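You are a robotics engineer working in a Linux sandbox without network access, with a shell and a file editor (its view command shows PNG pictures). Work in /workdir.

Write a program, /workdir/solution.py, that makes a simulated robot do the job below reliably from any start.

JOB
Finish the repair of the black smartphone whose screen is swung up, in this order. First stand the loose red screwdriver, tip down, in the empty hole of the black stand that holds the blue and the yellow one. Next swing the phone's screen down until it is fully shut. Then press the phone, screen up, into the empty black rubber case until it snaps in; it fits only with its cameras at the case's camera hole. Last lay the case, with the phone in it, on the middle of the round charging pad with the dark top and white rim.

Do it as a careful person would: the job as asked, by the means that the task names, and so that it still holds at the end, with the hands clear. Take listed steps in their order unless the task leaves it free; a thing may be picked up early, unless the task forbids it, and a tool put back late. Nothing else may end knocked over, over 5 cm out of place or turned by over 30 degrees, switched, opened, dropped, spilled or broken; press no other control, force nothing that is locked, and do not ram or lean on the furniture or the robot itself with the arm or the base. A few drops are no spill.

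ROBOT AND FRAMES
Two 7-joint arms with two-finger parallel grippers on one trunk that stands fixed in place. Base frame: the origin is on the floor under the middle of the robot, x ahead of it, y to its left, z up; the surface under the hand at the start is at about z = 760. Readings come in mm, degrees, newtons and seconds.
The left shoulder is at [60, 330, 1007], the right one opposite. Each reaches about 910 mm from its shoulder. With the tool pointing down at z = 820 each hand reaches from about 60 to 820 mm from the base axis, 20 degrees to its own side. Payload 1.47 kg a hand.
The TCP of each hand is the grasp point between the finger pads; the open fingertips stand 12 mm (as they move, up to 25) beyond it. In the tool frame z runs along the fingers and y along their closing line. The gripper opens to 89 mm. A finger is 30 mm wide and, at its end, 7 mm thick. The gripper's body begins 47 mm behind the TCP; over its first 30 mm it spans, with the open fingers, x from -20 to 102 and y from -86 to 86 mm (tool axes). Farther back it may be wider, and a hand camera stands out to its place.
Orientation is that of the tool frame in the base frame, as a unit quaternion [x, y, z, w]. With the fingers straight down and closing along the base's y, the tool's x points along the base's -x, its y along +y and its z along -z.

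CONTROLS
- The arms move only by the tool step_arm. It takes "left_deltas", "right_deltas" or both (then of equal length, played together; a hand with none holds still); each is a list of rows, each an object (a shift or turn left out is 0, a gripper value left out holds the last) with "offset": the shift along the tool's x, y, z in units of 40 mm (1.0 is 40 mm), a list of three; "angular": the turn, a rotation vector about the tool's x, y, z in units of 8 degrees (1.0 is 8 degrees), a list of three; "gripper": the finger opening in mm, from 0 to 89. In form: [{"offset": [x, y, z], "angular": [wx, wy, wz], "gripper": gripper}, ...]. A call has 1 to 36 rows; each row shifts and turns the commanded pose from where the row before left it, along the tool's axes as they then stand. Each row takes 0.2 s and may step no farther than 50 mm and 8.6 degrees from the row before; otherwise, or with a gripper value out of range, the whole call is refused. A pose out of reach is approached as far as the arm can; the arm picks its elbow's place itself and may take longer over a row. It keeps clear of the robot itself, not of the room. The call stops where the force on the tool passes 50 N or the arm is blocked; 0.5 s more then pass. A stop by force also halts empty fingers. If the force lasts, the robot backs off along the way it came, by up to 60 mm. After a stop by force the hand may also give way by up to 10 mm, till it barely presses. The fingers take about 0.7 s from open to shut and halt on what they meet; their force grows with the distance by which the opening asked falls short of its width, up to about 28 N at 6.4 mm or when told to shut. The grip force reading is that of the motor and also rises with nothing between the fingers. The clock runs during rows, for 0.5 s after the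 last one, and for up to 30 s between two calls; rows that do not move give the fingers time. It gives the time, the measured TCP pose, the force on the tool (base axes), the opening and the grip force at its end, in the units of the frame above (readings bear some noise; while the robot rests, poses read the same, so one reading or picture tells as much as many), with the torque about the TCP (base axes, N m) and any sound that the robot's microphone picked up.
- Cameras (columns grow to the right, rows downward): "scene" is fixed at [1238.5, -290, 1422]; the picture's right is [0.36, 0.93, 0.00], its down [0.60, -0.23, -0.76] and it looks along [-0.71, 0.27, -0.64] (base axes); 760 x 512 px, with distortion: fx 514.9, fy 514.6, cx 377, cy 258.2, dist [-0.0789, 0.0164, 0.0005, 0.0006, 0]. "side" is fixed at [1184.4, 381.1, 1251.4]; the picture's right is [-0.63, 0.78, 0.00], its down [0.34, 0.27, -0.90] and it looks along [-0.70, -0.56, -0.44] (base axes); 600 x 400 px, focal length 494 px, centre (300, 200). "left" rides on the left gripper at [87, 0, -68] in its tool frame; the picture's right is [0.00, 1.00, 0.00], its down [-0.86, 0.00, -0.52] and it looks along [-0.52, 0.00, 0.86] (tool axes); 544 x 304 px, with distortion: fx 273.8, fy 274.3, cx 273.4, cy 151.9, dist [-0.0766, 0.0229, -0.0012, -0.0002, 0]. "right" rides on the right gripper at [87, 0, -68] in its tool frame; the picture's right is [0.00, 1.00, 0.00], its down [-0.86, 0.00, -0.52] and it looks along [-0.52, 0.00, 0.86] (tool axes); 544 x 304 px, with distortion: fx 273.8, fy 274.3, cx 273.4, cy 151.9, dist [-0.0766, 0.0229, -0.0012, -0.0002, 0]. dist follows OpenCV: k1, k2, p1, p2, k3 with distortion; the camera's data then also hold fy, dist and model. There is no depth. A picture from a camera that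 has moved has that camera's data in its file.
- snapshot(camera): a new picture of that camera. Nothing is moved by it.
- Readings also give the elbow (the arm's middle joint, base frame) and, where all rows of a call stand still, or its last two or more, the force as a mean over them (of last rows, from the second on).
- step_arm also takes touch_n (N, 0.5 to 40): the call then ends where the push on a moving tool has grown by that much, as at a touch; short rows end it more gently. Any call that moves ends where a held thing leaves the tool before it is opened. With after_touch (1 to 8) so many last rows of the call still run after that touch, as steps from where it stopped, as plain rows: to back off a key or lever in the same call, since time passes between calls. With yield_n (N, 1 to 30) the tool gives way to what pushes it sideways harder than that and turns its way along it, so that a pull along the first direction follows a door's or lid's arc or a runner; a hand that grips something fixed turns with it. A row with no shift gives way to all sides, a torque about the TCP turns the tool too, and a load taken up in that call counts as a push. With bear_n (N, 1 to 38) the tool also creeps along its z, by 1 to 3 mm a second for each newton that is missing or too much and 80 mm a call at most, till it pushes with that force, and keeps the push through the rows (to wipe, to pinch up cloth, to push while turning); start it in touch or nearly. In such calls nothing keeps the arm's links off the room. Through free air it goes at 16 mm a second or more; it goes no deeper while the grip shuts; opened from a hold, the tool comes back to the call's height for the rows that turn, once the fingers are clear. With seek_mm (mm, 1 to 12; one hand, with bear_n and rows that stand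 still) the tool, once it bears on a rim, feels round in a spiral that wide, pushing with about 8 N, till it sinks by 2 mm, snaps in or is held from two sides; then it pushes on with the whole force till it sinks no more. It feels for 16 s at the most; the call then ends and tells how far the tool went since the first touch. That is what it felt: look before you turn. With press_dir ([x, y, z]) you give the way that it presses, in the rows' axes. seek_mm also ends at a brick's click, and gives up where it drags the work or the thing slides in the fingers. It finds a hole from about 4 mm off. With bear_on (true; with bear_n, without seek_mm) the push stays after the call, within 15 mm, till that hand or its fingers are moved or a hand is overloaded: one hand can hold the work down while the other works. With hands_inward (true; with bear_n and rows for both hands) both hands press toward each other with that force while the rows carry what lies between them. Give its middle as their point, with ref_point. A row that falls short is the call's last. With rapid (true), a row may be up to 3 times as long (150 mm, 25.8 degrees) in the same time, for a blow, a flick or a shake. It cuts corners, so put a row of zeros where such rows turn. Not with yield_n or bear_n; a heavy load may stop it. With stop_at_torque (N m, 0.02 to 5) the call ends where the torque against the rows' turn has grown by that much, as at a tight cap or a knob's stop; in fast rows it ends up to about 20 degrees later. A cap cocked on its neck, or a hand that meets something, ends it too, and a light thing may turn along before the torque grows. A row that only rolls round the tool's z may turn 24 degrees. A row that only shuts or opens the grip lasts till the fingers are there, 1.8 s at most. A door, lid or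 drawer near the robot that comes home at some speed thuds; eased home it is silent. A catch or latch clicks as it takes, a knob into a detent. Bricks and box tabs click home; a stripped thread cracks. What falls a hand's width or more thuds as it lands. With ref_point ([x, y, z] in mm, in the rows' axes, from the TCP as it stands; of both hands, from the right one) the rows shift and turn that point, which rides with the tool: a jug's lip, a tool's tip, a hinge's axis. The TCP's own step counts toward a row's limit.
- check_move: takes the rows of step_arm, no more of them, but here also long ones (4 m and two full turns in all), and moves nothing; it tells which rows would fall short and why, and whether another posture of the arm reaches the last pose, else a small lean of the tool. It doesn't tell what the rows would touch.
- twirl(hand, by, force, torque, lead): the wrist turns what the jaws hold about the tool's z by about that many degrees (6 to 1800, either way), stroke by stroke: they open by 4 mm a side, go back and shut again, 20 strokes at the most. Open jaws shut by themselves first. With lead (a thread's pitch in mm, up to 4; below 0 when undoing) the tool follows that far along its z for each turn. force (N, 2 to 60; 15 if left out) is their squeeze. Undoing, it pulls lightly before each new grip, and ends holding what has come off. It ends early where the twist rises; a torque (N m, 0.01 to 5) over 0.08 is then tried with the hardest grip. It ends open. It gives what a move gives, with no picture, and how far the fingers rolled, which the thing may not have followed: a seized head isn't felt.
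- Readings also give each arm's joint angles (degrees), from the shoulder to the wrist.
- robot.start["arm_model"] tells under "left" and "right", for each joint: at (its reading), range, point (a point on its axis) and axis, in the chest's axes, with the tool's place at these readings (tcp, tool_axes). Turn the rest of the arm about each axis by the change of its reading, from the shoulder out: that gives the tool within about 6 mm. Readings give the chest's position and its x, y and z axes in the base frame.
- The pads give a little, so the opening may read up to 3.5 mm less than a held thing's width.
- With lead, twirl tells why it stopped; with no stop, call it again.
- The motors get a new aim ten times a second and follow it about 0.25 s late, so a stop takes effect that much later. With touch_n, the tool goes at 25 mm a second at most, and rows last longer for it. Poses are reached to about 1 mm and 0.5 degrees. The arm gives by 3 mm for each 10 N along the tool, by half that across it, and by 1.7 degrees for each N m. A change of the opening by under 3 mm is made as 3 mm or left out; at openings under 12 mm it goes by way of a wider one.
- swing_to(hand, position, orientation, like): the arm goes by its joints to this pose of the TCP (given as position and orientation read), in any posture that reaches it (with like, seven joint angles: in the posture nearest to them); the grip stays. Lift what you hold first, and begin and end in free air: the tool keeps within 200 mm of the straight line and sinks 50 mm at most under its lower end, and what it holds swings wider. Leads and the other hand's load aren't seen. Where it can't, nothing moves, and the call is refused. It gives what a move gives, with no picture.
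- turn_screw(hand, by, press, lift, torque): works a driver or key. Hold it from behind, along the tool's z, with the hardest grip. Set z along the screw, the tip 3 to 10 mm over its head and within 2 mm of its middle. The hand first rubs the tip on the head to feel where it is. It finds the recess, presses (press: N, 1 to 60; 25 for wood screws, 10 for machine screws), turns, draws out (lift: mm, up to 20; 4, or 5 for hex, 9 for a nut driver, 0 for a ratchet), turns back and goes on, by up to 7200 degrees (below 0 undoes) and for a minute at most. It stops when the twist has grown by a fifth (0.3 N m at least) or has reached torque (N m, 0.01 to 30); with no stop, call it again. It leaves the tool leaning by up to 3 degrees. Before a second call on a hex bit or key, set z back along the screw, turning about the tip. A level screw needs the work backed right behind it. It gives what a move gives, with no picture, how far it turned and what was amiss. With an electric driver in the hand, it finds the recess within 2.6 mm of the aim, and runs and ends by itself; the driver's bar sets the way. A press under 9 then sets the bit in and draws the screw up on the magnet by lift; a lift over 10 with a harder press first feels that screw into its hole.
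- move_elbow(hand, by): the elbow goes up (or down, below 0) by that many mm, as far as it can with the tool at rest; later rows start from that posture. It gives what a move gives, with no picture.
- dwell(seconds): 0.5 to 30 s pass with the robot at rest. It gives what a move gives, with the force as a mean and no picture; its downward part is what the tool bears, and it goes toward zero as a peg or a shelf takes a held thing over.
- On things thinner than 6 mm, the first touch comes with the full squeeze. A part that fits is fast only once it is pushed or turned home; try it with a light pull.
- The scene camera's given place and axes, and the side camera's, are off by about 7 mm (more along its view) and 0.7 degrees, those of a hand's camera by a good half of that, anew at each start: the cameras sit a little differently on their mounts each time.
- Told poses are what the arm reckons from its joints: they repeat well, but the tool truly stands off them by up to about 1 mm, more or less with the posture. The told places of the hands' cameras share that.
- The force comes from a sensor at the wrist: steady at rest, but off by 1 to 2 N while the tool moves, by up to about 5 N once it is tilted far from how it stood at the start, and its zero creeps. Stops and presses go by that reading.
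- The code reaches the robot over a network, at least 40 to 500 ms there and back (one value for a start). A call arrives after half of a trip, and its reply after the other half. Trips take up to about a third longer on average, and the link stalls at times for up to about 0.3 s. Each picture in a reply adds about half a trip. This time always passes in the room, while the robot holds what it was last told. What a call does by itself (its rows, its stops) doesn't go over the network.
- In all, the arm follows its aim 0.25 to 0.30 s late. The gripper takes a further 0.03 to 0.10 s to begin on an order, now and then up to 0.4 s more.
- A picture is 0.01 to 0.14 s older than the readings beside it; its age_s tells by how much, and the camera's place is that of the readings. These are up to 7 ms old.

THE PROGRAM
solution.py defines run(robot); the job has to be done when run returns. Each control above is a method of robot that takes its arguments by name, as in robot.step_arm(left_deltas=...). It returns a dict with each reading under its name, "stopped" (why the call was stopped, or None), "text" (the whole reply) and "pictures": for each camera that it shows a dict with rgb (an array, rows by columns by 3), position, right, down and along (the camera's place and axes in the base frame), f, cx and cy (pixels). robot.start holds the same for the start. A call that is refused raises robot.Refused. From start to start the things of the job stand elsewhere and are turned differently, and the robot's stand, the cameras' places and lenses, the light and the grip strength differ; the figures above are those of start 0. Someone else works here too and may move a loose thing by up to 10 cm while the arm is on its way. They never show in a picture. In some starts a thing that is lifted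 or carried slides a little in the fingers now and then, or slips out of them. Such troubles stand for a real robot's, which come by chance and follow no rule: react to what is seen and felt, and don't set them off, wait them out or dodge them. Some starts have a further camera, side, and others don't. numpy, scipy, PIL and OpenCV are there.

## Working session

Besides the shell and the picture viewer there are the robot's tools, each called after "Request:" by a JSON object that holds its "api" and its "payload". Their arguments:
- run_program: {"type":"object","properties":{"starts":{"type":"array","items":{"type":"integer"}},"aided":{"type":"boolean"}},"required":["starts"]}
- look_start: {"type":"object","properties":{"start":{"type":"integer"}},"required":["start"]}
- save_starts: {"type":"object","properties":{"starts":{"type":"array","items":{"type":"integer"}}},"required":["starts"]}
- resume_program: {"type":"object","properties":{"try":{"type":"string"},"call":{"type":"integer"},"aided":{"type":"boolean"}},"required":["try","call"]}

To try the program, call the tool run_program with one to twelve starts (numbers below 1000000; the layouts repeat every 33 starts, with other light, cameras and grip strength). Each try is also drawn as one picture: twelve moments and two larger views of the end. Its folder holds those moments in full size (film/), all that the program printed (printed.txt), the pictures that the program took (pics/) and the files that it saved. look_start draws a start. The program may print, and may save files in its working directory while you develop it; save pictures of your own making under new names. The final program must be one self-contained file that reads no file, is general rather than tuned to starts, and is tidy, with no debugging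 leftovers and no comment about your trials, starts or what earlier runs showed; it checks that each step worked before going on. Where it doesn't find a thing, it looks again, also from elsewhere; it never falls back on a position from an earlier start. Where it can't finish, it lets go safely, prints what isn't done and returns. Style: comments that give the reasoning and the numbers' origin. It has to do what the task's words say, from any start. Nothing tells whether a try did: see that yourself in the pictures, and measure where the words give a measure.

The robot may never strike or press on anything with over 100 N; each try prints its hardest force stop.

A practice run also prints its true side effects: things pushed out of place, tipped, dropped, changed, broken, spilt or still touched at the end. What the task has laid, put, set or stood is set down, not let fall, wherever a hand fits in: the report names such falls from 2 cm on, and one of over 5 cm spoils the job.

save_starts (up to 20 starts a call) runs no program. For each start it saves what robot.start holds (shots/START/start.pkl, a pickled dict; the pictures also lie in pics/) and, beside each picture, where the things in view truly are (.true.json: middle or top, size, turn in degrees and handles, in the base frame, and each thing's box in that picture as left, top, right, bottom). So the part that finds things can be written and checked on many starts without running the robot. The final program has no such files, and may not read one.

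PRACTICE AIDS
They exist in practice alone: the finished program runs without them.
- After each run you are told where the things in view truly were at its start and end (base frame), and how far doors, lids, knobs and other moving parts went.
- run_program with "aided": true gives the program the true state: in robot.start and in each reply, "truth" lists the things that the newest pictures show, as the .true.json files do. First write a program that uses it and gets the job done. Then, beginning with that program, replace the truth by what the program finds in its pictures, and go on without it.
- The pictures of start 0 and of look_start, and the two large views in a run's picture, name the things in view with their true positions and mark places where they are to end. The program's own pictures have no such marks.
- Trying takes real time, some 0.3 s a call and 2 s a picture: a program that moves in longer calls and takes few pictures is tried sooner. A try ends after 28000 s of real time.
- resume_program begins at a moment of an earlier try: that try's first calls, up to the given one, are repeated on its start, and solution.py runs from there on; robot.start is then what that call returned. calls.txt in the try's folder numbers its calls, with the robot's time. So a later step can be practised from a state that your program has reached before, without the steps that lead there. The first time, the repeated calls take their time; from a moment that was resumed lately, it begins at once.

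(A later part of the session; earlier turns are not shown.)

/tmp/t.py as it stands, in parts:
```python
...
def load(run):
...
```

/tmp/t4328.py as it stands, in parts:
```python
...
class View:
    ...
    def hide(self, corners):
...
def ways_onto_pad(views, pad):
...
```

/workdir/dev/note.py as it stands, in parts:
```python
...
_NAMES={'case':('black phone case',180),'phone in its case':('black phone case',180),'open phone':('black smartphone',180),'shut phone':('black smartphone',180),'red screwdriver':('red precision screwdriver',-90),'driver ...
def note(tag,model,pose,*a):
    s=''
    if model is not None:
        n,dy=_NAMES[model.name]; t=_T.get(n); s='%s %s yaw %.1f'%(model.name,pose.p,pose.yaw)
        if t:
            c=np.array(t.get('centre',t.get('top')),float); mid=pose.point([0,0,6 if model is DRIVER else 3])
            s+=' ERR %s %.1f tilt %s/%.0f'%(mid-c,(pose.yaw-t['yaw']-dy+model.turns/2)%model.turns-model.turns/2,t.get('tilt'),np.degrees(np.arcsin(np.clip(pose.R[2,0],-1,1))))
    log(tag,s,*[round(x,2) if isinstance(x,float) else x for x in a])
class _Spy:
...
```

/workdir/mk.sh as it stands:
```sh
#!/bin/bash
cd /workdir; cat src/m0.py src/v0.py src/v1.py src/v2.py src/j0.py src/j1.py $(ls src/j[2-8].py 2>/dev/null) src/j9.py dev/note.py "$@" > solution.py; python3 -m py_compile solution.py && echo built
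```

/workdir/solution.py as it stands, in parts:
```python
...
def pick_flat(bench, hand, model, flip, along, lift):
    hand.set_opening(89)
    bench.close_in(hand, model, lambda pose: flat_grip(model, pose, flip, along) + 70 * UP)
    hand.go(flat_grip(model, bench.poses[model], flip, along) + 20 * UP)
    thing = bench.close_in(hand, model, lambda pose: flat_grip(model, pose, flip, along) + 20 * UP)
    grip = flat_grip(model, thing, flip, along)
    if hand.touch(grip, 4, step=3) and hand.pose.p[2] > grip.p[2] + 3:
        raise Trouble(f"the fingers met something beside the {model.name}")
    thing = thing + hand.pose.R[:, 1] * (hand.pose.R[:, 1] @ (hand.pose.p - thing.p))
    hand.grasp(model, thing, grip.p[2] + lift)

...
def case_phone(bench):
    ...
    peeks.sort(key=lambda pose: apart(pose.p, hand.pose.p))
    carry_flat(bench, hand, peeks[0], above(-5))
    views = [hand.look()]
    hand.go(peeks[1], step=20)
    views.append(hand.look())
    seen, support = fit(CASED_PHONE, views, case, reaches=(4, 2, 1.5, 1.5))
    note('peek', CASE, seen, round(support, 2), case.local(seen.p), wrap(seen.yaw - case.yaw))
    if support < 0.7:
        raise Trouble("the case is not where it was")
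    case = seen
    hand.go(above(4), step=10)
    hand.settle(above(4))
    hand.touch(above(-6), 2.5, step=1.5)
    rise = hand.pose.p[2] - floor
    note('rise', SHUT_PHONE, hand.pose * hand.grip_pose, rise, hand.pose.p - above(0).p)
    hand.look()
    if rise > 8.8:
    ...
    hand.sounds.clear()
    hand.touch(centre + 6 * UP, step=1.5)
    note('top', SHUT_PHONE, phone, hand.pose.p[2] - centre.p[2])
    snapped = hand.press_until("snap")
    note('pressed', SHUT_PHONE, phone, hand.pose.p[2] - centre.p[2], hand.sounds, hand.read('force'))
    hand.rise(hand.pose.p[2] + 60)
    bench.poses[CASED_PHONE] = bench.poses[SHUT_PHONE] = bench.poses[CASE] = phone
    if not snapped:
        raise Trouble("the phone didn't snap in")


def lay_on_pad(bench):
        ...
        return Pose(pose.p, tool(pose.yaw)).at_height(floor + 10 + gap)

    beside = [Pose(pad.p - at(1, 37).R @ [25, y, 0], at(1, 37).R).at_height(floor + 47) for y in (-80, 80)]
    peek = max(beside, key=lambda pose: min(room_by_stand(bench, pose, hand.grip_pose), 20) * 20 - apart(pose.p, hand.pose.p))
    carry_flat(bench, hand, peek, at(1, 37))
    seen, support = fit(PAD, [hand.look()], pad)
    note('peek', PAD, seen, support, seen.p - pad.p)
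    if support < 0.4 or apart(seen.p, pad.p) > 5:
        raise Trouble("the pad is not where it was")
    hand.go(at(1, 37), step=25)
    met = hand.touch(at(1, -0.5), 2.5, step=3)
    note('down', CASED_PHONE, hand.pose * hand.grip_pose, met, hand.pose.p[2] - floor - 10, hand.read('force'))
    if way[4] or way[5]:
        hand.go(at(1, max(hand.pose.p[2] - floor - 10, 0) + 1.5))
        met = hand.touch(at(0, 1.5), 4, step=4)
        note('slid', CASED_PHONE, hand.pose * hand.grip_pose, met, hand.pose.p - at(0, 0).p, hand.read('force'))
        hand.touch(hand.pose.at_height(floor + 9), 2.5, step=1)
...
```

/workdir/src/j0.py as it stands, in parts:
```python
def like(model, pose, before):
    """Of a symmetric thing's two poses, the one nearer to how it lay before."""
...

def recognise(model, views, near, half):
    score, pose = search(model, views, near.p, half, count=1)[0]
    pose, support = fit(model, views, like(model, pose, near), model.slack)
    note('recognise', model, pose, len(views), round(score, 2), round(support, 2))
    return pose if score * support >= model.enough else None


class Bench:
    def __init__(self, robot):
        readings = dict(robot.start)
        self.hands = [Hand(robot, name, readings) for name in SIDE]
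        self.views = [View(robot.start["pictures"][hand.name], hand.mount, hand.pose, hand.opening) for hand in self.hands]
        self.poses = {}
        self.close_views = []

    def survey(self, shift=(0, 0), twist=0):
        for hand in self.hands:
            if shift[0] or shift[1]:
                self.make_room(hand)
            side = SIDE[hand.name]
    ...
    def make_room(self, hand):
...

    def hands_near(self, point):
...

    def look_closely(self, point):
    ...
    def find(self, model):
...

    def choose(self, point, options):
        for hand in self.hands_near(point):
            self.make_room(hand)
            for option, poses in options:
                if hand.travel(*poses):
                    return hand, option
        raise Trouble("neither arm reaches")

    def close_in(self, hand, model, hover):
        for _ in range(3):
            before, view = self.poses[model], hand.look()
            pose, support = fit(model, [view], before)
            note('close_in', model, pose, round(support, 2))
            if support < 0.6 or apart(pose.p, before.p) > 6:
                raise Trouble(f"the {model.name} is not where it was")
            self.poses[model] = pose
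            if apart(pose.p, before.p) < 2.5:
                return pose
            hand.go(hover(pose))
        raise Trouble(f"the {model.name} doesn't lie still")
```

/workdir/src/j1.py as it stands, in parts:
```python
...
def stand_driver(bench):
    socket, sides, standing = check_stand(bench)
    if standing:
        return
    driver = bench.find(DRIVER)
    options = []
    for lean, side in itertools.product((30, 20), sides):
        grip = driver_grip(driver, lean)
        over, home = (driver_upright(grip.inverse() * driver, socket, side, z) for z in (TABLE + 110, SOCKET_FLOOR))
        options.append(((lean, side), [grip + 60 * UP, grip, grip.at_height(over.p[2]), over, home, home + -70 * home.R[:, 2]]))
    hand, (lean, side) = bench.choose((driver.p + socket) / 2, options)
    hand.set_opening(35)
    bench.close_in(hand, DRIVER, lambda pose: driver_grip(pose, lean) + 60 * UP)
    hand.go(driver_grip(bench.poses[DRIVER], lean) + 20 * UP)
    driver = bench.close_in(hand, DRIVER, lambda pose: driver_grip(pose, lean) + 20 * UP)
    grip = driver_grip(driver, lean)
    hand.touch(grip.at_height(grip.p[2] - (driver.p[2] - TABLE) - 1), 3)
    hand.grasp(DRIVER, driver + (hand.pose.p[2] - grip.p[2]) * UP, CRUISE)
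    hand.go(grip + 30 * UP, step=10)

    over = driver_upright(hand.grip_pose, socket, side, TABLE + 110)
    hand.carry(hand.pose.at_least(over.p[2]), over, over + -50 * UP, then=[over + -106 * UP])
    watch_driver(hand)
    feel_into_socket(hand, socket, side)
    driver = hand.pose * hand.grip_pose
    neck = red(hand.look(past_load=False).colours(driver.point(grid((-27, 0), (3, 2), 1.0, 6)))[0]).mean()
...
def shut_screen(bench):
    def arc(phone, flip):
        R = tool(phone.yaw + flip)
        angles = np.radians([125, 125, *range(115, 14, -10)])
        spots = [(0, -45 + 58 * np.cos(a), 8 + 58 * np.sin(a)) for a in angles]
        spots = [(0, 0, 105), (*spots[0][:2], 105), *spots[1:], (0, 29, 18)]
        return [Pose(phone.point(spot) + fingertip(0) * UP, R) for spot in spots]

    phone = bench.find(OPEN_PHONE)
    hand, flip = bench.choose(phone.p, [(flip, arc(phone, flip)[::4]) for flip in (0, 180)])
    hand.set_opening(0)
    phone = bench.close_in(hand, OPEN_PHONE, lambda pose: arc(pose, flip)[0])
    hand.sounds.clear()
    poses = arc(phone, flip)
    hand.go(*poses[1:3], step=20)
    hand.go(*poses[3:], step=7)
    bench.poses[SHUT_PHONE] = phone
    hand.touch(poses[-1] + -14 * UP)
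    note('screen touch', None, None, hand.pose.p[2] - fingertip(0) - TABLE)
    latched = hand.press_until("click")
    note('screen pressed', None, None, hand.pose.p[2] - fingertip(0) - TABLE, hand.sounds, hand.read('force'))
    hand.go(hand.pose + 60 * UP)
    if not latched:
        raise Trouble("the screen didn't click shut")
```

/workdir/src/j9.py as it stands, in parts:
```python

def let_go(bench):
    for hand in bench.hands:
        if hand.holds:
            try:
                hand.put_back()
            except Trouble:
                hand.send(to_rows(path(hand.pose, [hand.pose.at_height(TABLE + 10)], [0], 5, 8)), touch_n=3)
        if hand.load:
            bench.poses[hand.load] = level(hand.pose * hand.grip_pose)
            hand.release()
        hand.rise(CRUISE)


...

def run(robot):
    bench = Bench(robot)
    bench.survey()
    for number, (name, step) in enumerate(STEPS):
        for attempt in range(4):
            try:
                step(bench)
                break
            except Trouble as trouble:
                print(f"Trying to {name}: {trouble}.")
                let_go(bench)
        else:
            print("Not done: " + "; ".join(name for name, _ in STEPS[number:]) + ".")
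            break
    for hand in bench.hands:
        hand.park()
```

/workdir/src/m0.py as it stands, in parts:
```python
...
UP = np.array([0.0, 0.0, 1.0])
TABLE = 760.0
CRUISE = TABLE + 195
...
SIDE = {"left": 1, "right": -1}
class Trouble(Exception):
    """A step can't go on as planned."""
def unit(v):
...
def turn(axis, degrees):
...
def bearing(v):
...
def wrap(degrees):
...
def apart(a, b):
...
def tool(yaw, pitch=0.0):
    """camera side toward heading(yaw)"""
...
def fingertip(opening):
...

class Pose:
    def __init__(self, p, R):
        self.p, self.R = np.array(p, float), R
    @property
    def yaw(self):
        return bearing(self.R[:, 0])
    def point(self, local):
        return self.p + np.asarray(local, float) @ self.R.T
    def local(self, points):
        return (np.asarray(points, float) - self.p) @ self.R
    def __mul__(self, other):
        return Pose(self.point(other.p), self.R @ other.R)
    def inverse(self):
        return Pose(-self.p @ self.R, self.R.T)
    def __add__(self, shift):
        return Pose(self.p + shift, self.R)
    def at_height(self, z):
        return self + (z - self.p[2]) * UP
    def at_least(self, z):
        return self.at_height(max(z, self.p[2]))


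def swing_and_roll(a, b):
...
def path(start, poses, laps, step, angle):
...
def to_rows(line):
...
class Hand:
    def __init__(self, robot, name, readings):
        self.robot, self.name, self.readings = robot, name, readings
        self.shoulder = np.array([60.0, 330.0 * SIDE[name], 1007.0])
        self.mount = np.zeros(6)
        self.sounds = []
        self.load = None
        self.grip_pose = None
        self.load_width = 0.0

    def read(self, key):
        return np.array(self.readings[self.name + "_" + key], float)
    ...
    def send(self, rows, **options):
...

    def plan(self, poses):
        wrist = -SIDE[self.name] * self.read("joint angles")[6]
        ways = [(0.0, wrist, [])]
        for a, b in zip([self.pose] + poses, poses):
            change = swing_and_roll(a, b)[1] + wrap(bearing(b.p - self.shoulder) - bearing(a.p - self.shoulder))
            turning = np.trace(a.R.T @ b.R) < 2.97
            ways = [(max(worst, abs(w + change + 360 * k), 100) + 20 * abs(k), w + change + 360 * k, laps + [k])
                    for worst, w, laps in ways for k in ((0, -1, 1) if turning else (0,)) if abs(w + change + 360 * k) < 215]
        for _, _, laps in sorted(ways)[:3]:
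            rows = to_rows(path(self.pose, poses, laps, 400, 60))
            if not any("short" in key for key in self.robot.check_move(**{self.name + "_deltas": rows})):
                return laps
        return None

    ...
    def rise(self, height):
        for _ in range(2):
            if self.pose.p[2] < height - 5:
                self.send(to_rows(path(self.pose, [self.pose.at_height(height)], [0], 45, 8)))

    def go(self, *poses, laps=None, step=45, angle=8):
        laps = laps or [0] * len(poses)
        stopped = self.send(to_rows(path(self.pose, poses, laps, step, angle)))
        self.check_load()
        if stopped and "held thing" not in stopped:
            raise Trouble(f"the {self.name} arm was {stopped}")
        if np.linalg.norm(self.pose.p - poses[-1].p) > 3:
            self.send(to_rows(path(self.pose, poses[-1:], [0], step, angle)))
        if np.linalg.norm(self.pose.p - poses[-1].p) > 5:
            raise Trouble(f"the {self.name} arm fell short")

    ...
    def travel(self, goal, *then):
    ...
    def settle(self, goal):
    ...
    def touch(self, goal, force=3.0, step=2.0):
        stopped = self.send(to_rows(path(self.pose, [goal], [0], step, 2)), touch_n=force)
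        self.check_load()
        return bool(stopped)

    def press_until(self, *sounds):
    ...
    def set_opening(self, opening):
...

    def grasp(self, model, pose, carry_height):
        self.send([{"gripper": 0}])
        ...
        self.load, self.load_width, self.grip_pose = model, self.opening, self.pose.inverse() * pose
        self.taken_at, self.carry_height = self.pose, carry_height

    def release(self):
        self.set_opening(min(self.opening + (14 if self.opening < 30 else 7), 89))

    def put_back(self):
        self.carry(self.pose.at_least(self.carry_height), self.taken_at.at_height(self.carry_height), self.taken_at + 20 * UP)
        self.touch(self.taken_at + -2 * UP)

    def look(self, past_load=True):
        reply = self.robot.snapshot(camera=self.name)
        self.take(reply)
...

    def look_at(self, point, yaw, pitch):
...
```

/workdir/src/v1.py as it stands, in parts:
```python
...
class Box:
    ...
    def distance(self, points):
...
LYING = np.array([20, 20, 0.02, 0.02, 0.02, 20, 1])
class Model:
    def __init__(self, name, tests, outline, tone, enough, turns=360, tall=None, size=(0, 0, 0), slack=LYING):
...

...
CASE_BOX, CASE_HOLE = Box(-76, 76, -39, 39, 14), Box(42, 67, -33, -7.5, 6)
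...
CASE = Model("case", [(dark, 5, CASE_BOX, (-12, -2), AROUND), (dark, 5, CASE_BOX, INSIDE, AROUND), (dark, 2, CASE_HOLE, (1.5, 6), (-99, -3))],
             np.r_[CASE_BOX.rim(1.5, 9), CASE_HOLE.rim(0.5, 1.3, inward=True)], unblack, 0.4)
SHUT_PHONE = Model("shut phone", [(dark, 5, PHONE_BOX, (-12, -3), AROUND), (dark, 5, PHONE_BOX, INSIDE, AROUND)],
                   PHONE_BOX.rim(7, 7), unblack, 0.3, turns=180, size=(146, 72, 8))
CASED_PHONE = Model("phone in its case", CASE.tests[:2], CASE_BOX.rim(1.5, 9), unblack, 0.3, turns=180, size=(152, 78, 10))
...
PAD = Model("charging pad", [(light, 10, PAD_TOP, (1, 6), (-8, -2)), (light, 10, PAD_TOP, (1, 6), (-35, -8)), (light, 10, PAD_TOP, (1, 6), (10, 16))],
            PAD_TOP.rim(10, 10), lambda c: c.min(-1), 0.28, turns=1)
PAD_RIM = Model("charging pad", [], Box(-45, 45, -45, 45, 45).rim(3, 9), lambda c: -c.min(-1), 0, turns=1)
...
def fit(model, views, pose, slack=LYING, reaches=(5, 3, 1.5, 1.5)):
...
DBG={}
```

```bash
cd /workdir; cp -r src old/src_024; python - <<'EOF'
s=open('src/m0.py').read()
a=s.index('    def plan(self, poses):'); b=s.index('    @property\n    def holds')
s=s[:a]+'''    def move(self, poses, laps=None, step=45, angle=8, **options):
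        line = path(self.pose, poses, laps or [0] * len(poses), step, angle)
        stopped = self.send(to_rows(line), **options)
        self.trail += [self.pose] if stopped or options else line[1:]
        return stopped

    def wrist_ways(self, poses, wrist):
        ways = [(abs(wrist), wrist, [])]
        for a, b in zip(poses, poses[1:]):
            change = swing_and_roll(a, b)[1] + wrap(bearing(b.p - self.shoulder) - bearing(a.p - self.shoulder))
            free = np.trace(a.R.T @ b.R) < 2.97 and min(a.p[2], b.p[2]) > TABLE + 150
            ways = [(max(worst, abs(w + change + 360 * k), 100) + 20 * abs(k), w + change + 360 * k, laps + [k])
                    for worst, w, laps in ways for k in ((0, -1, 1) if free else (0,))]
        return sorted(ways)

    def strain(self, poses):
        reach = max(apart(pose.p - 200 * pose.R[:, 2], self.shoulder) for pose in poses)
        wrist = self.wrist_ways(poses, wrap(bearing(poses[0].p - self.shoulder) - poses[0].yaw))[0][0]
        return reach / 200 + max(reach - 650, 0) / 10 + max(wrist - 150, 0) / 5 if reach < 780 and wrist < 215 else np.inf

    def plan(self, poses):
        for worst, _, laps in self.wrist_ways([self.pose, *poses], -SIDE[self.name] * self.read("joint angles")[6])[:3]:
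            rows = to_rows(path(self.pose, poses, laps, 400, 60))
            if worst < 215 and not any("short" in key for key in self.robot.check_move(**{self.name + "_deltas": rows})):
                return laps
        return None

'''+s[b:]
s=s.replace("        self.load_width = 0.0\n","        self.load_width = 0.0\n        self.trail = []\n")
s=s.replace("""                self.send(to_rows(path(self.pose, [self.pose.at_height(height)], [0], 45, 8)))""","""                self.move([self.pose.at_height(height)])""")
s=s.replace("""        laps = laps or [0] * len(poses)
        stopped = self.send(to_rows(path(self.pose, poses, laps, step, angle)))
""","""        stopped = self.move(poses, laps, step, angle)
""")
s=s.replace("""            self.send(to_rows(path(self.pose, poses[-1:], [0], step, angle)))""","""            self.move(poses[-1:])""")
s=s.replace("""        stopped = self.send(to_rows(path(self.pose, [goal], [0], step, 2)), touch_n=force)""","""        stopped = self.move([goal], step=step, angle=2, touch_n=force)""")
s=s.replace("def grasp(self, model, pose, carry_height):","def grasp(self, model, pose):")
s=s.replace("self.taken_at, self.carry_height = self.pose, carry_height","self.trail = [self.pose]")
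a=s.index('    def put_back'); b=s.index('    def look(self')
s=s[:a]+'''    def put_back(self):
        origin = self.trail[0]
        self.go(*[pose.at_least(origin.p[2] + 12) for pose in reversed(self.trail)])
        self.touch(origin + -2 * UP)

'''+s[b:]
open('src/m0.py','w').write(s)

s=open('src/j0.py').read()
a=s.index('    def choose('); b=s.index('    def close_in')
s=s[:a]+'''    def choose(self, options):
        ranked = sorted(((cost + hand.strain(poses), hand, option, poses) for cost, option, poses in options for hand in self.hands),
                        key=lambda entry: entry[0])
        ranked = [entry for entry in ranked if entry[0] < np.inf][:16]
        skip = self.attempt // 2
        for cost, hand, option, poses in ranked[skip:] + ranked[:skip]:
            self.make_room(hand)
            note('choose', None, None, hand.name, cost)
            if hand.travel(*poses):
                return hand, option
        raise Trouble("neither arm reaches")

'''+s[b:]
s=s.replace("        self.close_views = []\n\n    def survey","        self.close_views = []\n        self.rods = None\n        self.ways = None\n        self.attempt = 0\n\n    def survey")
s=s.replace('''    pose, support = fit(model, views, like(model, pose, near), model.slack)
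''','''    pose, support = fit(model, views, like(model, pose, near), model.slack)
    if model.width > 50:
        propped, better = fit(model, views, pose, PROPPED, (8, 5, 3, 1.5, 1.5))
        if better > support + 0.1 and TABLE + 2 < propped.p[2] < TABLE + 30:
            pose, support = propped, better
''')
open('src/j0.py','w').write(s)

s=open('src/v1.py').read()
s=s.replace("class Model:","PROPPED = np.array([20, 20, 10, 5, 5, 20, 0.5])\nclass Model:")
open('src/v1.py','w').write(s)

s=open('src/j1.py').read()
s=s.replace("options.append(((lean, side), [grip","options.append((len(options) / 2, (lean, side), [grip")
s=s.replace("bench.choose((driver.p + socket) / 2, options)","bench.choose(options)")
s=s.replace("* UP, CRUISE)","* UP)")
s=s.replace("bench.choose(phone.p, [(flip, arc","bench.choose([(0, flip, arc")
open('src/j1.py','w').write(s)

s=open('src/j9.py').read()
s=s.replace("hand.send(to_rows(path(hand.pose, [hand.pose.at_height(TABLE + 10)], [0], 5, 8)), touch_n=3)","hand.move([hand.pose.at_height(TABLE + 10)], step=5, touch_n=3)")
s=s.replace("for attempt in range(4):","for bench.attempt in range(6):")
open('src/j9.py','w').write(s)
EOF
cat > src/j2.py <<'EOF'
HAND_OUTLINE = [Box(-40, 40, -90, 90, 20), Box(0, 112, -30, 30, 10)]

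def flat_hold(model, flip, along):
    return Pose([along, 0, fingertip(model.width) + 2.3], tool(flip))

def level(pose, height=TABLE):
    return Pose(pose.p, turn(UP, pose.yaw)).at_height(height)

def room_by_stand(bench, thing, hold):
    rods = (thing * hold).local(bench.rods)
    return min([box.distance(rods).min() for box in HAND_OUTLINE] + [CASE_BOX.distance(thing.local(bench.rods[:3])).min()]) - 12

def flat_routes(bench, thing, hold, height, goals):
    start, goal = level(thing, max(height, thing.p[2] + 15)), goals[0]
    outward = unit(np.cross(goal.p - start.p + [1e-3, 0, 0], UP))
    outward *= np.sign(outward @ (start.p - bench.rods[1]))
    half = wrap(goal.yaw - start.yaw) / 2
    for swing in (half, half - np.sign(half) * 180):
        routes = []
        for bow in (0, 40, 80, 120):
            route = [start, Pose((start.p + goal.p) / 2 + bow * outward, turn(UP, start.yaw + swing)), *goals]
            rooms = np.array([room_by_stand(bench, pose, hold) for pose in path(start, route[1:], [0] * len(route), 20, 12)])
            tight = np.maximum(15 - rooms, 0)
            routes.append((tight.max() ** 2 / 40 + tight.mean() / 4 + bow / 80 + abs(swing) / 90, route))
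        cost, route = min(routes, key=lambda entry: entry[0])
        yield cost, route, [pose * hold for pose in (thing + 70 * UP, thing, *route)]

def pick_flat(bench, hand, model, hold):
    hand.set_opening(89)
    bench.close_in(hand, model, lambda pose: pose * hold + 70 * UP)
    hand.go(bench.poses[model] * hold + 20 * UP)
    thing = bench.close_in(hand, model, lambda pose: pose * hold + 20 * UP)
    if hand.touch(thing * hold, 4, step=3) and hand.pose.p[2] > (thing * hold).p[2] + 3:
        raise Trouble(f"the fingers met something beside the {model.name}")
    across = hand.pose.R[:, 1]
    hand.grasp(model, thing + across * (across @ (hand.pose.p - thing.p)))

def watch_flat(hand, reaches):
    before = hand.pose * hand.grip_pose
    pose, support = fit(hand.load, [hand.look(past_load=False)], before, np.array([20, 1, 0.02, 0.02, 0.02, 1, 0.5]), reaches)
    note('watch', hand.load, pose, round(support, 2), before.local(pose.p))
    if support < 0.35:
        raise Trouble(f"the {hand.load.name} has shifted in the fingers")
    hand.grip_pose = hand.pose.inverse() * pose

def case_phone(bench):
    case, phone = bench.find(CASE), bench.find(SHUT_PHONE)
    options = []
    for flip in (0, 180):
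        hold = flat_hold(SHUT_PHONE, flip, -2)
        peeks = []
        for side in (-1, 1):
            spots = [Pose(case.point(hold.R @ [14, side * y, -30]), case.R) for y in (36, 28, 20, 12)]
            peeks.append(next((spot for spot in spots if room_by_stand(bench, spot, hold) > 3), spots[-1]))
        peeks.sort(key=lambda pose: apart(pose.p, phone.p))
        options += [(cost, (hold, route), poses) for cost, route, poses in flat_routes(bench, phone, hold, TABLE + 30, [*peeks, case + 8 * UP])]
    hand, (hold, route) = bench.choose(options)
    pick_flat(bench, hand, SHUT_PHONE, hold)
    watch_flat(hand, (4, 2, 1.5, 1.5))
    hand.go(hand.placing(route[0]), step=10)
    hand.go(*map(hand.placing, route[1:3]), step=30, angle=7)
    views = [hand.look()]
    hand.go(hand.placing(route[3]), step=20)
    views.append(hand.look())
    seen, support = fit(CASED_PHONE, views, case, reaches=(4, 2, 1.5, 1.5))
    note('peek', CASE, seen, round(support, 2), case.local(seen.p), wrap(seen.yaw - case.yaw))
    if support < 0.7:
        raise Trouble("the case is not where it was")
    case = level(seen)
    watch_flat(hand, (8, 4, 2, 1.5))
    hand.go(hand.placing(case + 14 * UP), step=10)
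    hand.settle(hand.placing(case + 14 * UP))
    hand.touch(hand.placing(case + 4 * UP), 2.5, step=1.5)
    note('rise', SHUT_PHONE, hand.pose * hand.grip_pose, (hand.pose * hand.grip_pose).p - case.p)
    hand.release()
    hand.go(hand.pose + 35 * UP, step=20)
    hand.set_opening(20)
    centre = Pose(case.p + fingertip(20) * UP, hand.pose.R)
    hand.go(centre + 24 * UP)
    hand.sounds.clear()
    hand.touch(centre + 6 * UP, step=1.5)
    note('top', SHUT_PHONE, case, hand.pose.p[2] - centre.p[2])
    snapped = hand.press_until("snap")
    note('pressed', SHUT_PHONE, case, hand.pose.p[2] - centre.p[2], hand.sounds, hand.read('force'))
    hand.rise(hand.pose.p[2] + 60)
    bench.poses[CASED_PHONE] = bench.poses[SHUT_PHONE] = bench.poses[CASE] = case
    if not snapped:
        raise Trouble("the phone didn't snap in")


def study_pad(bench):
    pad = bench.find(PAD)
    views, top = bench.close_views, pad.p + 10 * UP
    hand = bench.hands_near(top)[0]
    for yaw in (125, 0, -125):
        view = hand.look_at(top, bearing(top - hand.shoulder) + yaw, 0)
        views += [view] if view else []
    bench.poses[PAD] = fit(PAD, views, pad)[0]
    bench.ways = ways_onto_pad(views, bench.poses[PAD].p + 10 * UP)

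def lay_on_pad(bench):
    if not bench.ways:
        study_pad(bench)
    pad, case = bench.poses[PAD], bench.find(CASED_PHONE)
    options, sectors = [], {}
    for way in bench.ways:
        sectors.setdefault(way[1] // 30, way)
    for (cost, yaw, grip, off, back, aside, rooms), flip in itertools.product(sectors.values(), (0, 180)):
        hold = flat_hold(CASED_PHONE, flip, grip)
        entry, home = (Pose(pad.p + turn(UP, yaw) @ spot, turn(UP, yaw)) for spot in ([-back, off + aside, 10], [0, off, 10]))
        peeks = [Pose(pad.p + home.R @ (hold.R @ [-25, y, -47] - [grip, 0, 0]), home.R) for y in (-80, 80)]
        peek = max(peeks, key=lambda pose: min(room_by_stand(bench, pose, hold), 20) * 20 - apart(pose.p, case.p))
        options += [(cost + extra, (hold, route, (cost, yaw, grip, off, back, aside, np.array(rooms), flip)), poses)
                    for extra, route, poses in flat_routes(bench, case, hold, TABLE + 47, [peek, entry + 37 * UP, entry, home])]
    hand, (hold, (start, via, peek, above, entry, home), way) = bench.choose(options)
    note('way', None, None, way, hand.name, 'cord top', (DBG['obs'][:, 2] - TABLE).max(initial=0), [start, via, peek, above, home], hold)
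    pick_flat(bench, hand, CASED_PHONE, hold)
    hand.go(hand.placing(start), step=10)
    hand.go(hand.placing(via), hand.placing(peek), step=30, angle=7)
    seen, support = fit(PAD, [hand.look()], pad)
    note('peek', PAD, seen, support, seen.p - pad.p)
    if support < 0.4 or apart(seen.p, pad.p) > 5:
        bench.ways = None
        raise Trouble("the pad is not where it was")
    hand.go(hand.placing(above), step=25)
    met = hand.touch(hand.placing(entry + -0.5 * UP), 2.5, step=3)
    note('down', CASED_PHONE, hand.pose * hand.grip_pose, met, (hand.pose * hand.grip_pose).p - entry.p, hand.read('force'))
    if apart(entry.p, home.p) > 1:
        hand.go(hand.pose.at_least(hand.placing(entry).p[2]) + 1.5 * UP)
        met = hand.touch(hand.placing(home + 1.5 * UP), 4, step=4)
        note('slid', CASED_PHONE, hand.pose * hand.grip_pose, met, (hand.pose * hand.grip_pose).p - home.p, hand.read('force'))
        hand.touch(hand.pose.at_height(hand.placing(home).p[2] - 1), 2.5, step=1)
    case = level(hand.pose * hand.grip_pose, TABLE + 10)
    hand.look()
    hand.release()
    hand.go(hand.pose + 60 * UP, step=15)
    views = bench.look_closely(case.p)
    case, support = fit(CASED_PHONE, views, case, np.array([20, 20, 3, 3, 3, 20, 1]))
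    for view in views:
        view.hide(view.tool_pose.local(case.point(CASED_PHONE.hull)))
    pad, pad_support = fit(PAD_RIM, views, pad, reaches=(8, 5, 3, 1.5))
    note('laid', CASED_PHONE, case, support, np.degrees(np.arccos(case.R[2, 2])))
    note('pad', PAD, pad, pad_support, case.local(pad.p))
EOF
python - <<'EOF'
s=open('/workdir/src/m0.py').read()
s=s.replace("    def release(self):","""    def placing(self, pose):
        return pose * self.grip_pose.inverse()

    def release(self):""")
open('/workdir/src/m0.py','w').write(s)
s=open('/workdir/dev/note.py').read()
s=s.replace("def note(tag,model,pose,*a):\n    s=''\n","""def note(tag,model,pose,*a):
    s=''
    if tag=='way':
        *a,route,hold=a; t=_T.get('black driver stand')
        if t:
            R=turn(UP,t['yaw']+135); b=np.array(t['centre'],float)+R@[367,50,0]; L=path(route[0],route[1:],[0]*9,10,5)
            a+=['bottle',min(CASE_BOX.distance(p.local(b)) for p in L)-25,min(box.distance((p*hold).local(b)) for p in L for box in HAND_OUTLINE)-25]
""")
open('/workdir/dev/note.py','w').write(s)
EOF
./mk.sh; python -c "import solution" ; rm -f log.txt
```

```text
built
```

Request:
{"api": "run_program", "payload": {"starts": [10,3,1,20], "aided": true}}

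```text
start 10: the program ran to its end; ended at 283 s after 165 calls; force stops 0; side effects: none; picture: runs/025_start10/film.png
truly, at the start (base frame, mm): red precision screwdriver middle [608.0, 241.0, 766.0], turned -135.0 degrees; front driver stand hole top [440.0, -143.0, 764.0], turned -135.0 degrees; phone screen middle [565.0, 88.0, 804.0], turned to 95.0 degrees (shut 0.0, open 115.0); black phone case middle [392.0, -32.0, 765.0], turned -128.0 degrees; charging pad top [597.0, -219.0, 770.0], turned 115.0 degrees; blue precision screwdriver middle [463.0, -163.0, 819.0], turned -135.0 degrees; yellow precision screwdriver middle [483.0, -182.0, 819.0], turned -135.0 degrees; black phone battery middle [535.0, 122.0, 763.0], turned -143.0 degrees; black smartphone middle [542.0, 118.0, 763.0], turned -143.0 degrees; battery connector middle [543.0, 94.0, 764.0], turned to 0.0 degrees (shut 0.0, open 45.0); screen connector middle [560.0, 108.0, 764.0], turned to 0.0 degrees (shut 0.0, open 45.0); black driver stand middle [460.0, -163.0, 781.0], turned -135.0 degrees; case side button middle [440.0, -34.0, 765.0], slid to -0.0 (shut 0.0, open 1.0); black speaker module middle [525.0, -51.0, 772.0], turned 163.0 degrees; red phone battery middle [521.0, -49.0, 768.0], turned -139.0 degrees; opened phone middle [528.0, -56.0, 767.0], turned -139.0 degrees
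truly, at the end (base frame, mm): red precision screwdriver middle [442.0, -145.0, 819.0], turned 0.0 degrees; front driver stand hole top [440.0, -143.0, 764.0], turned -135.0 degrees; phone screen middle [600.0, -219.0, 779.0], turned to -0.0 degrees (shut 0.0, open 115.0); black phone case middle [600.0, -219.0, 775.0], turned -6.0 degrees; charging pad top [596.0, -220.0, 770.0], turned 117.0 degrees; yellow precision screwdriver middle [483.0, -182.0, 819.0], turned -135.0 degrees; blue precision screwdriver middle [463.0, -163.0, 819.0], turned -135.0 degrees; black driver stand middle [460.0, -163.0, 781.0], turned -135.0 degrees; wireless charging pad plug middle [636.0, -311.0, 772.0], turned -135.0 degrees
truly, parts that move: phone screen turns from 0 (shut) to 115 (open) degrees: 95 at the start, -0 to 95 on the way, -0 at the end; battery connector turns from 0 (shut) to 45 (open) degrees: 0 at the start, 0 to 0 on the way, 0 at the end; screen connector turns from 0 (shut) to 45 (open) degrees: 0 at the start, 0 to 0 on the way, 0 at the end; case side button slides from 0 (shut) to 1 (open) mm: -0 at the start, -0 to -0 on the way, -0 at the end; right mouse button slides from 0 (shut) to 1 (open) mm: -0 at the start, -0 to -0 on the way, -0 at the end; left mouse button slides from 0 (shut) to 1 (open) mm: -0 at the start, -0 to -0 on the way, -0 at the end; mouse wheel turns from 0 (shut) to 360 (open) degrees: -0 at the start, -0 to -0 on the way, -0 at the end; phone power key slides from 0 (shut) to 1 (open) mm: -0 at the start, -0 to -0 on the way, -0 at the end
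Trying to lay the case on the charging pad: the phone in its case slipped out of the fingers.

start 3: the program ran to its end; ended at 447 s after 268 calls; force stops 0; side effects: none; picture: runs/025_start3/film.png
truly, at the start (base frame, mm): red precision screwdriver middle [310.0, 550.0, 766.0], turned -90.0 degrees; front driver stand hole top [462.0, 160.0, 764.0], turned -90.0 degrees; phone screen middle [388.0, 411.0, 804.0], turned to 95.0 degrees (shut 0.0, open 115.0); black phone case middle [350.0, 205.0, 765.0], turned -83.0 degrees; charging pad top [627.0, 225.0, 770.0], turned 177.0 degrees; blue precision screwdriver middle [492.0, 162.0, 819.0], turned -90.0 degrees; yellow precision screwdriver middle [520.0, 162.0, 819.0], turned -90.0 degrees; black driver stand middle [490.0, 160.0, 781.0], turned -90.0 degrees; masking tape piece middle [488.0, 474.0, 777.0], turned -90.0 degrees; masking tape piece middle [488.0, 452.0, 777.0], turned -90.0 degrees; taped screen pouch middle [489.0, 460.0, 773.0], turned -89.0 degrees; black card tray middle [482.0, 613.0, 772.0], turned -19.0 degrees; navy screen pouch middle [480.0, 464.0, 766.0], turned -88.0 degrees; masking tape piece middle [501.0, 448.0, 777.0], turned -90.0 degrees; silver bubble pouch middle [464.0, 463.0, 761.0], turned -88.0 degrees; screen connector middle [370.0, 422.0, 764.0], turned to 0.0 degrees (shut 0.0, open 45.0)
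truly, at the end (base frame, mm): red precision screwdriver middle [461.0, 162.0, 819.0], turned 141.0 degrees; front driver stand hole top [462.0, 160.0, 764.0], turned -90.0 degrees; phone screen middle [626.0, 224.0, 778.0], turned to -0.0 degrees (shut 0.0, open 115.0); black phone case middle [626.0, 224.0, 775.0], turned 66.0 degrees; charging pad top [627.0, 225.0, 770.0], turned 177.0 degrees; masking tape piece middle [488.0, 452.0, 777.0], turned -90.0 degrees; masking tape piece middle [488.0, 474.0, 777.0], turned -90.0 degrees; taped screen pouch middle [489.0, 460.0, 773.0], turned -89.0 degrees; masking tape piece middle [501.0, 448.0, 777.0], turned -90.0 degrees; silver bubble pouch middle [464.0, 463.0, 761.0], turned -88.0 degrees; navy screen pouch middle [480.0, 464.0, 766.0], turned -88.0 degrees; black speaker module middle [458.0, 285.0, 772.0], turned -152.0 degrees; red phone battery middle [453.0, 284.0, 768.0], turned -94.0 degrees; black card tray middle [482.0, 614.0, 772.0], turned -19.0 degrees; brown flex cable middle [520.0, 357.0, 762.0], turned -90.0 degrees; opened phone middle [464.0, 283.0, 767.0], turned -94.0 degrees
truly, parts that move: phone screen turns from 0 (shut) to 115 (open) degrees: 95 at the start, -0 to 95 on the way, -0 at the end; screen connector turns from 0 (shut) to 45 (open) degrees: 0 at the start, 0 to 0 on the way, 0 at the end; case side button slides from 0 (shut) to 1 (open) mm: -0 at the start, -0 to -0 on the way, -0 at the end; battery connector turns from 0 (shut) to 45 (open) degrees: 0 at the start, 0 to 0 on the way, 0 at the end; right mouse button slides from 0 (shut) to 1 (open) mm: -0 at the start, -0 to -0 on the way, -0 at the end; left mouse button slides from 0 (shut) to 1 (open) mm: -0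 at the start, -0 to -0 on the way, -0 at the end; first organiser lid turns from 0 (shut) to 120 (open) degrees: -0 at the start, -0 to -0 on the way, -0 at the end; second organiser lid turns from 0 (shut) to 120 (open) degrees: -0 at the start, -0 to -0 on the way, -0 at the end
Trying to stand the red screwdriver in its hole: the left arm can't carry the red screwdriver there.
Trying to stand the red screwdriver in its hole: the left arm can't carry the red screwdriver there.

start 1: the program ran to its end; ended at 291 s after 171 calls; force stops 0; side effects: none; picture: runs/025_start1/film.png
truly, at the start (base frame, mm): red precision screwdriver middle [537.0, 170.0, 766.0], turned -135.0 degrees; front driver stand hole top [369.0, -214.0, 764.0], turned -135.0 degrees; phone screen middle [494.0, 17.0, 804.0], turned to 95.0 degrees (shut 0.0, open 115.0); black phone case middle [288.0, -91.0, 765.0], turned 164.0 degrees; charging pad top [571.0, -250.0, 770.0], turned -116.0 degrees; blue precision screwdriver middle [392.0, -233.0, 819.0], turned -135.0 degrees; yellow precision screwdriver middle [412.0, -253.0, 819.0], turned -135.0 degrees; black driver stand middle [389.0, -233.0, 781.0], turned -135.0 degrees; black speaker module middle [454.0, -122.0, 772.0], turned 163.0 degrees; case side button middle [304.0, -136.0, 765.0], slid to -0.0 (shut 0.0, open 1.0); red phone battery middle [451.0, -119.0, 768.0], turned -139.0 degrees; opened phone middle [457.0, -127.0, 767.0], turned -139.0 degrees; flat screen pouch middle [458.0, -127.0, 762.0], turned -134.0 degrees; grey loudspeaker middle [473.0, -191.0, 763.0], turned -135.0 degrees; black phone battery middle [464.0, 52.0, 763.0], turned -143.0 degrees; clear zip bag middle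 [493.0, -198.0, 765.0], its own corners [[445.0, -146.0, 774.0], [423.0, -216.0, 767.0], [542.0, -251.0, 761.0], [563.0, -180.0, 763.0]], 100% lying open
truly, at the end (base frame, mm): red precision screwdriver middle [366.0, -214.0, 819.0], turned 137.0 degrees; front driver stand hole top [368.0, -214.0, 764.0], turned -134.0 degrees; phone screen middle [571.0, -251.0, 778.0], turned to -0.0 degrees (shut 0.0, open 115.0); black phone case middle [571.0, -251.0, 775.0], turned -180.0 degrees; charging pad top [571.0, -250.0, 770.0], turned -116.0 degrees; yellow precision screwdriver middle [412.0, -253.0, 819.0], turned -134.0 degrees; blue precision screwdriver middle [391.0, -234.0, 819.0], turned -134.0 degrees; square processor chip middle [534.0, 499.0, 763.0], turned -127.0 degrees; black memory chip middle [535.0, 529.0, 763.0], turned -104.0 degrees; wireless charging pad plug middle [566.0, -382.0, 772.0], turned -135.0 degrees; black driver stand middle [388.0, -234.0, 781.0], turned -134.0 degrees; salmon soldering mat middle [511.0, 585.0, 761.0], turned -135.0 degrees; wireless charging pad cord middle [548.0, -329.0, 770.0]; blue repaired board middle [573.0, 559.0, 764.0], turned -123.0 degrees; cut shield lid middle [594.0, 594.0, 763.0], turned -58.0 degrees; grey loudspeaker middle [473.0, -191.0, 763.0], turned -135.0 degrees
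truly, parts that move: phone screen turns from 0 (shut) to 115 (open) degrees: 95 at the start, -0 to 95 on the way, -0 at the end; case side button slides from 0 (shut) to 1 (open) mm: -0 at the start, -0 to -0 on the way, -0 at the end; screen connector turns from 0 (shut) to 45 (open) degrees: 0 at the start, 0 to 0 on the way, 0 at the end; battery connector turns from 0 (shut) to 45 (open) degrees: 0 at the start, 0 to 0 on the way, 0 at the end; right mouse button slides from 0 (shut) to 1 (open) mm: -0 at the start, -0 to -0 on the way, -0 at the end; left mouse button slides from 0 (shut) to 1 (open) mm: -0 at the start, -0 to -0 on the way, -0 at the end; mouse wheel turns from 0 (shut) to 360 (open) degrees: -0 at the start, -0 to -0 on the way, -0 at the end; alcohol pump dish slides from 0 (shut) to 6 (open) mm: -0 at the start, -0 to -0 on the way, -0 at the end
Trying to stand the red screwdriver in its hole: the red screwdriver is not where it was.

start 20: the program ran to its end; ended at 270 s after 149 calls; force stops 0; side effects: none; picture: runs/025_start20/film.png
truly, at the start (base frame, mm): red precision screwdriver middle [643.0, 205.0, 766.0], turned -135.0 degrees; front driver stand hole top [475.0, -178.0, 764.0], turned -135.0 degrees; phone screen middle [600.0, 52.0, 804.0], turned to 95.0 degrees (shut 0.0, open 115.0); black phone case middle [443.0, 1.0, 765.0], turned 129.0 degrees; charging pad top [674.0, -219.0, 770.0], turned 33.0 degrees; black phone battery middle [570.0, 87.0, 763.0], turned -143.0 degrees; black smartphone middle [577.0, 82.0, 763.0], turned -143.0 degrees; screen connector middle [595.0, 72.0, 764.0], turned to 0.0 degrees (shut 0.0, open 45.0); battery connector middle [578.0, 59.0,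 764.0], turned to 0.0 degrees (shut 0.0, open 45.0); blue precision screwdriver middle [498.0, -198.0, 819.0], turned -135.0 degrees; silver bubble pouch middle [691.0, 35.0, 761.0], turned -133.0 degrees; patterned cloth scrap middle [756.0, 304.0, 760.0], its own corners [[799.0, 368.0, 760.0], [682.0, 327.0, 760.0], [712.0, 241.0, 760.0], [829.0, 281.0, 760.0]], 100% lying open; masking tape piece middle [716.0, 26.0, 777.0], turned -135.0 degrees; yellow precision screwdriver middle [518.0, -218.0, 819.0], turned -135.0 degrees; masking tape piece middle [700.0, 10.0, 777.0], turned -135.0 degrees; navy screen pouch middle [703.0, 25.0, 766.0], turned -133.0 degrees
truly, at the end (base frame, mm): red precision screwdriver middle [475.0, -184.0, 818.0], turned 0.0 degrees; front driver stand hole top [475.0, -178.0, 764.0], turned -135.0 degrees; phone screen middle [670.0, -216.0, 779.0], turned to -0.0 degrees (shut 0.0, open 115.0); black phone case middle [670.0, -216.0, 775.0], turned 72.0 degrees; charging pad top [675.0, -220.0, 770.0], turned 31.0 degrees; yellow precision screwdriver middle [518.0, -218.0, 819.0], turned -135.0 degrees; blue precision screwdriver middle [498.0, -198.0, 819.0], turned -135.0 degrees; black driver stand middle [495.0, -198.0, 781.0], turned -135.0 degrees
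truly, parts that move: phone screen turns from 0 (shut) to 115 (open) degrees: 95 at the start, -0 to 95 on the way, -0 at the end; screen connector turns from 0 (shut) to 45 (open) degrees: 0 at the start, 0 to 0 on the way, 0 at the end; battery connector turns from 0 (shut) to 45 (open) degrees: 0 at the start, 0 to 0 on the way, 0 at the end; case side button slides from 0 (shut) to 1 (open) mm: -0 at the start, -0 to -0 on the way, -0 at the end; right mouse button slides from 0 (shut) to 1 (open) mm: -0 at the start, -0 to -0 on the way, -0 at the end; left mouse button slides from 0 (shut) to 1 (open) mm: -0 at the start, -0 to -0 on the way, -0 at the end; mouse wheel turns from 0 (shut) to 360 (open) degrees: -0 at the start, -0 to -0 on the way, -0 at the end; phone power key slides from 0 (shut) to 1 (open) mm: -0 at the start, -0 to -0 on the way, -0 at the end
```

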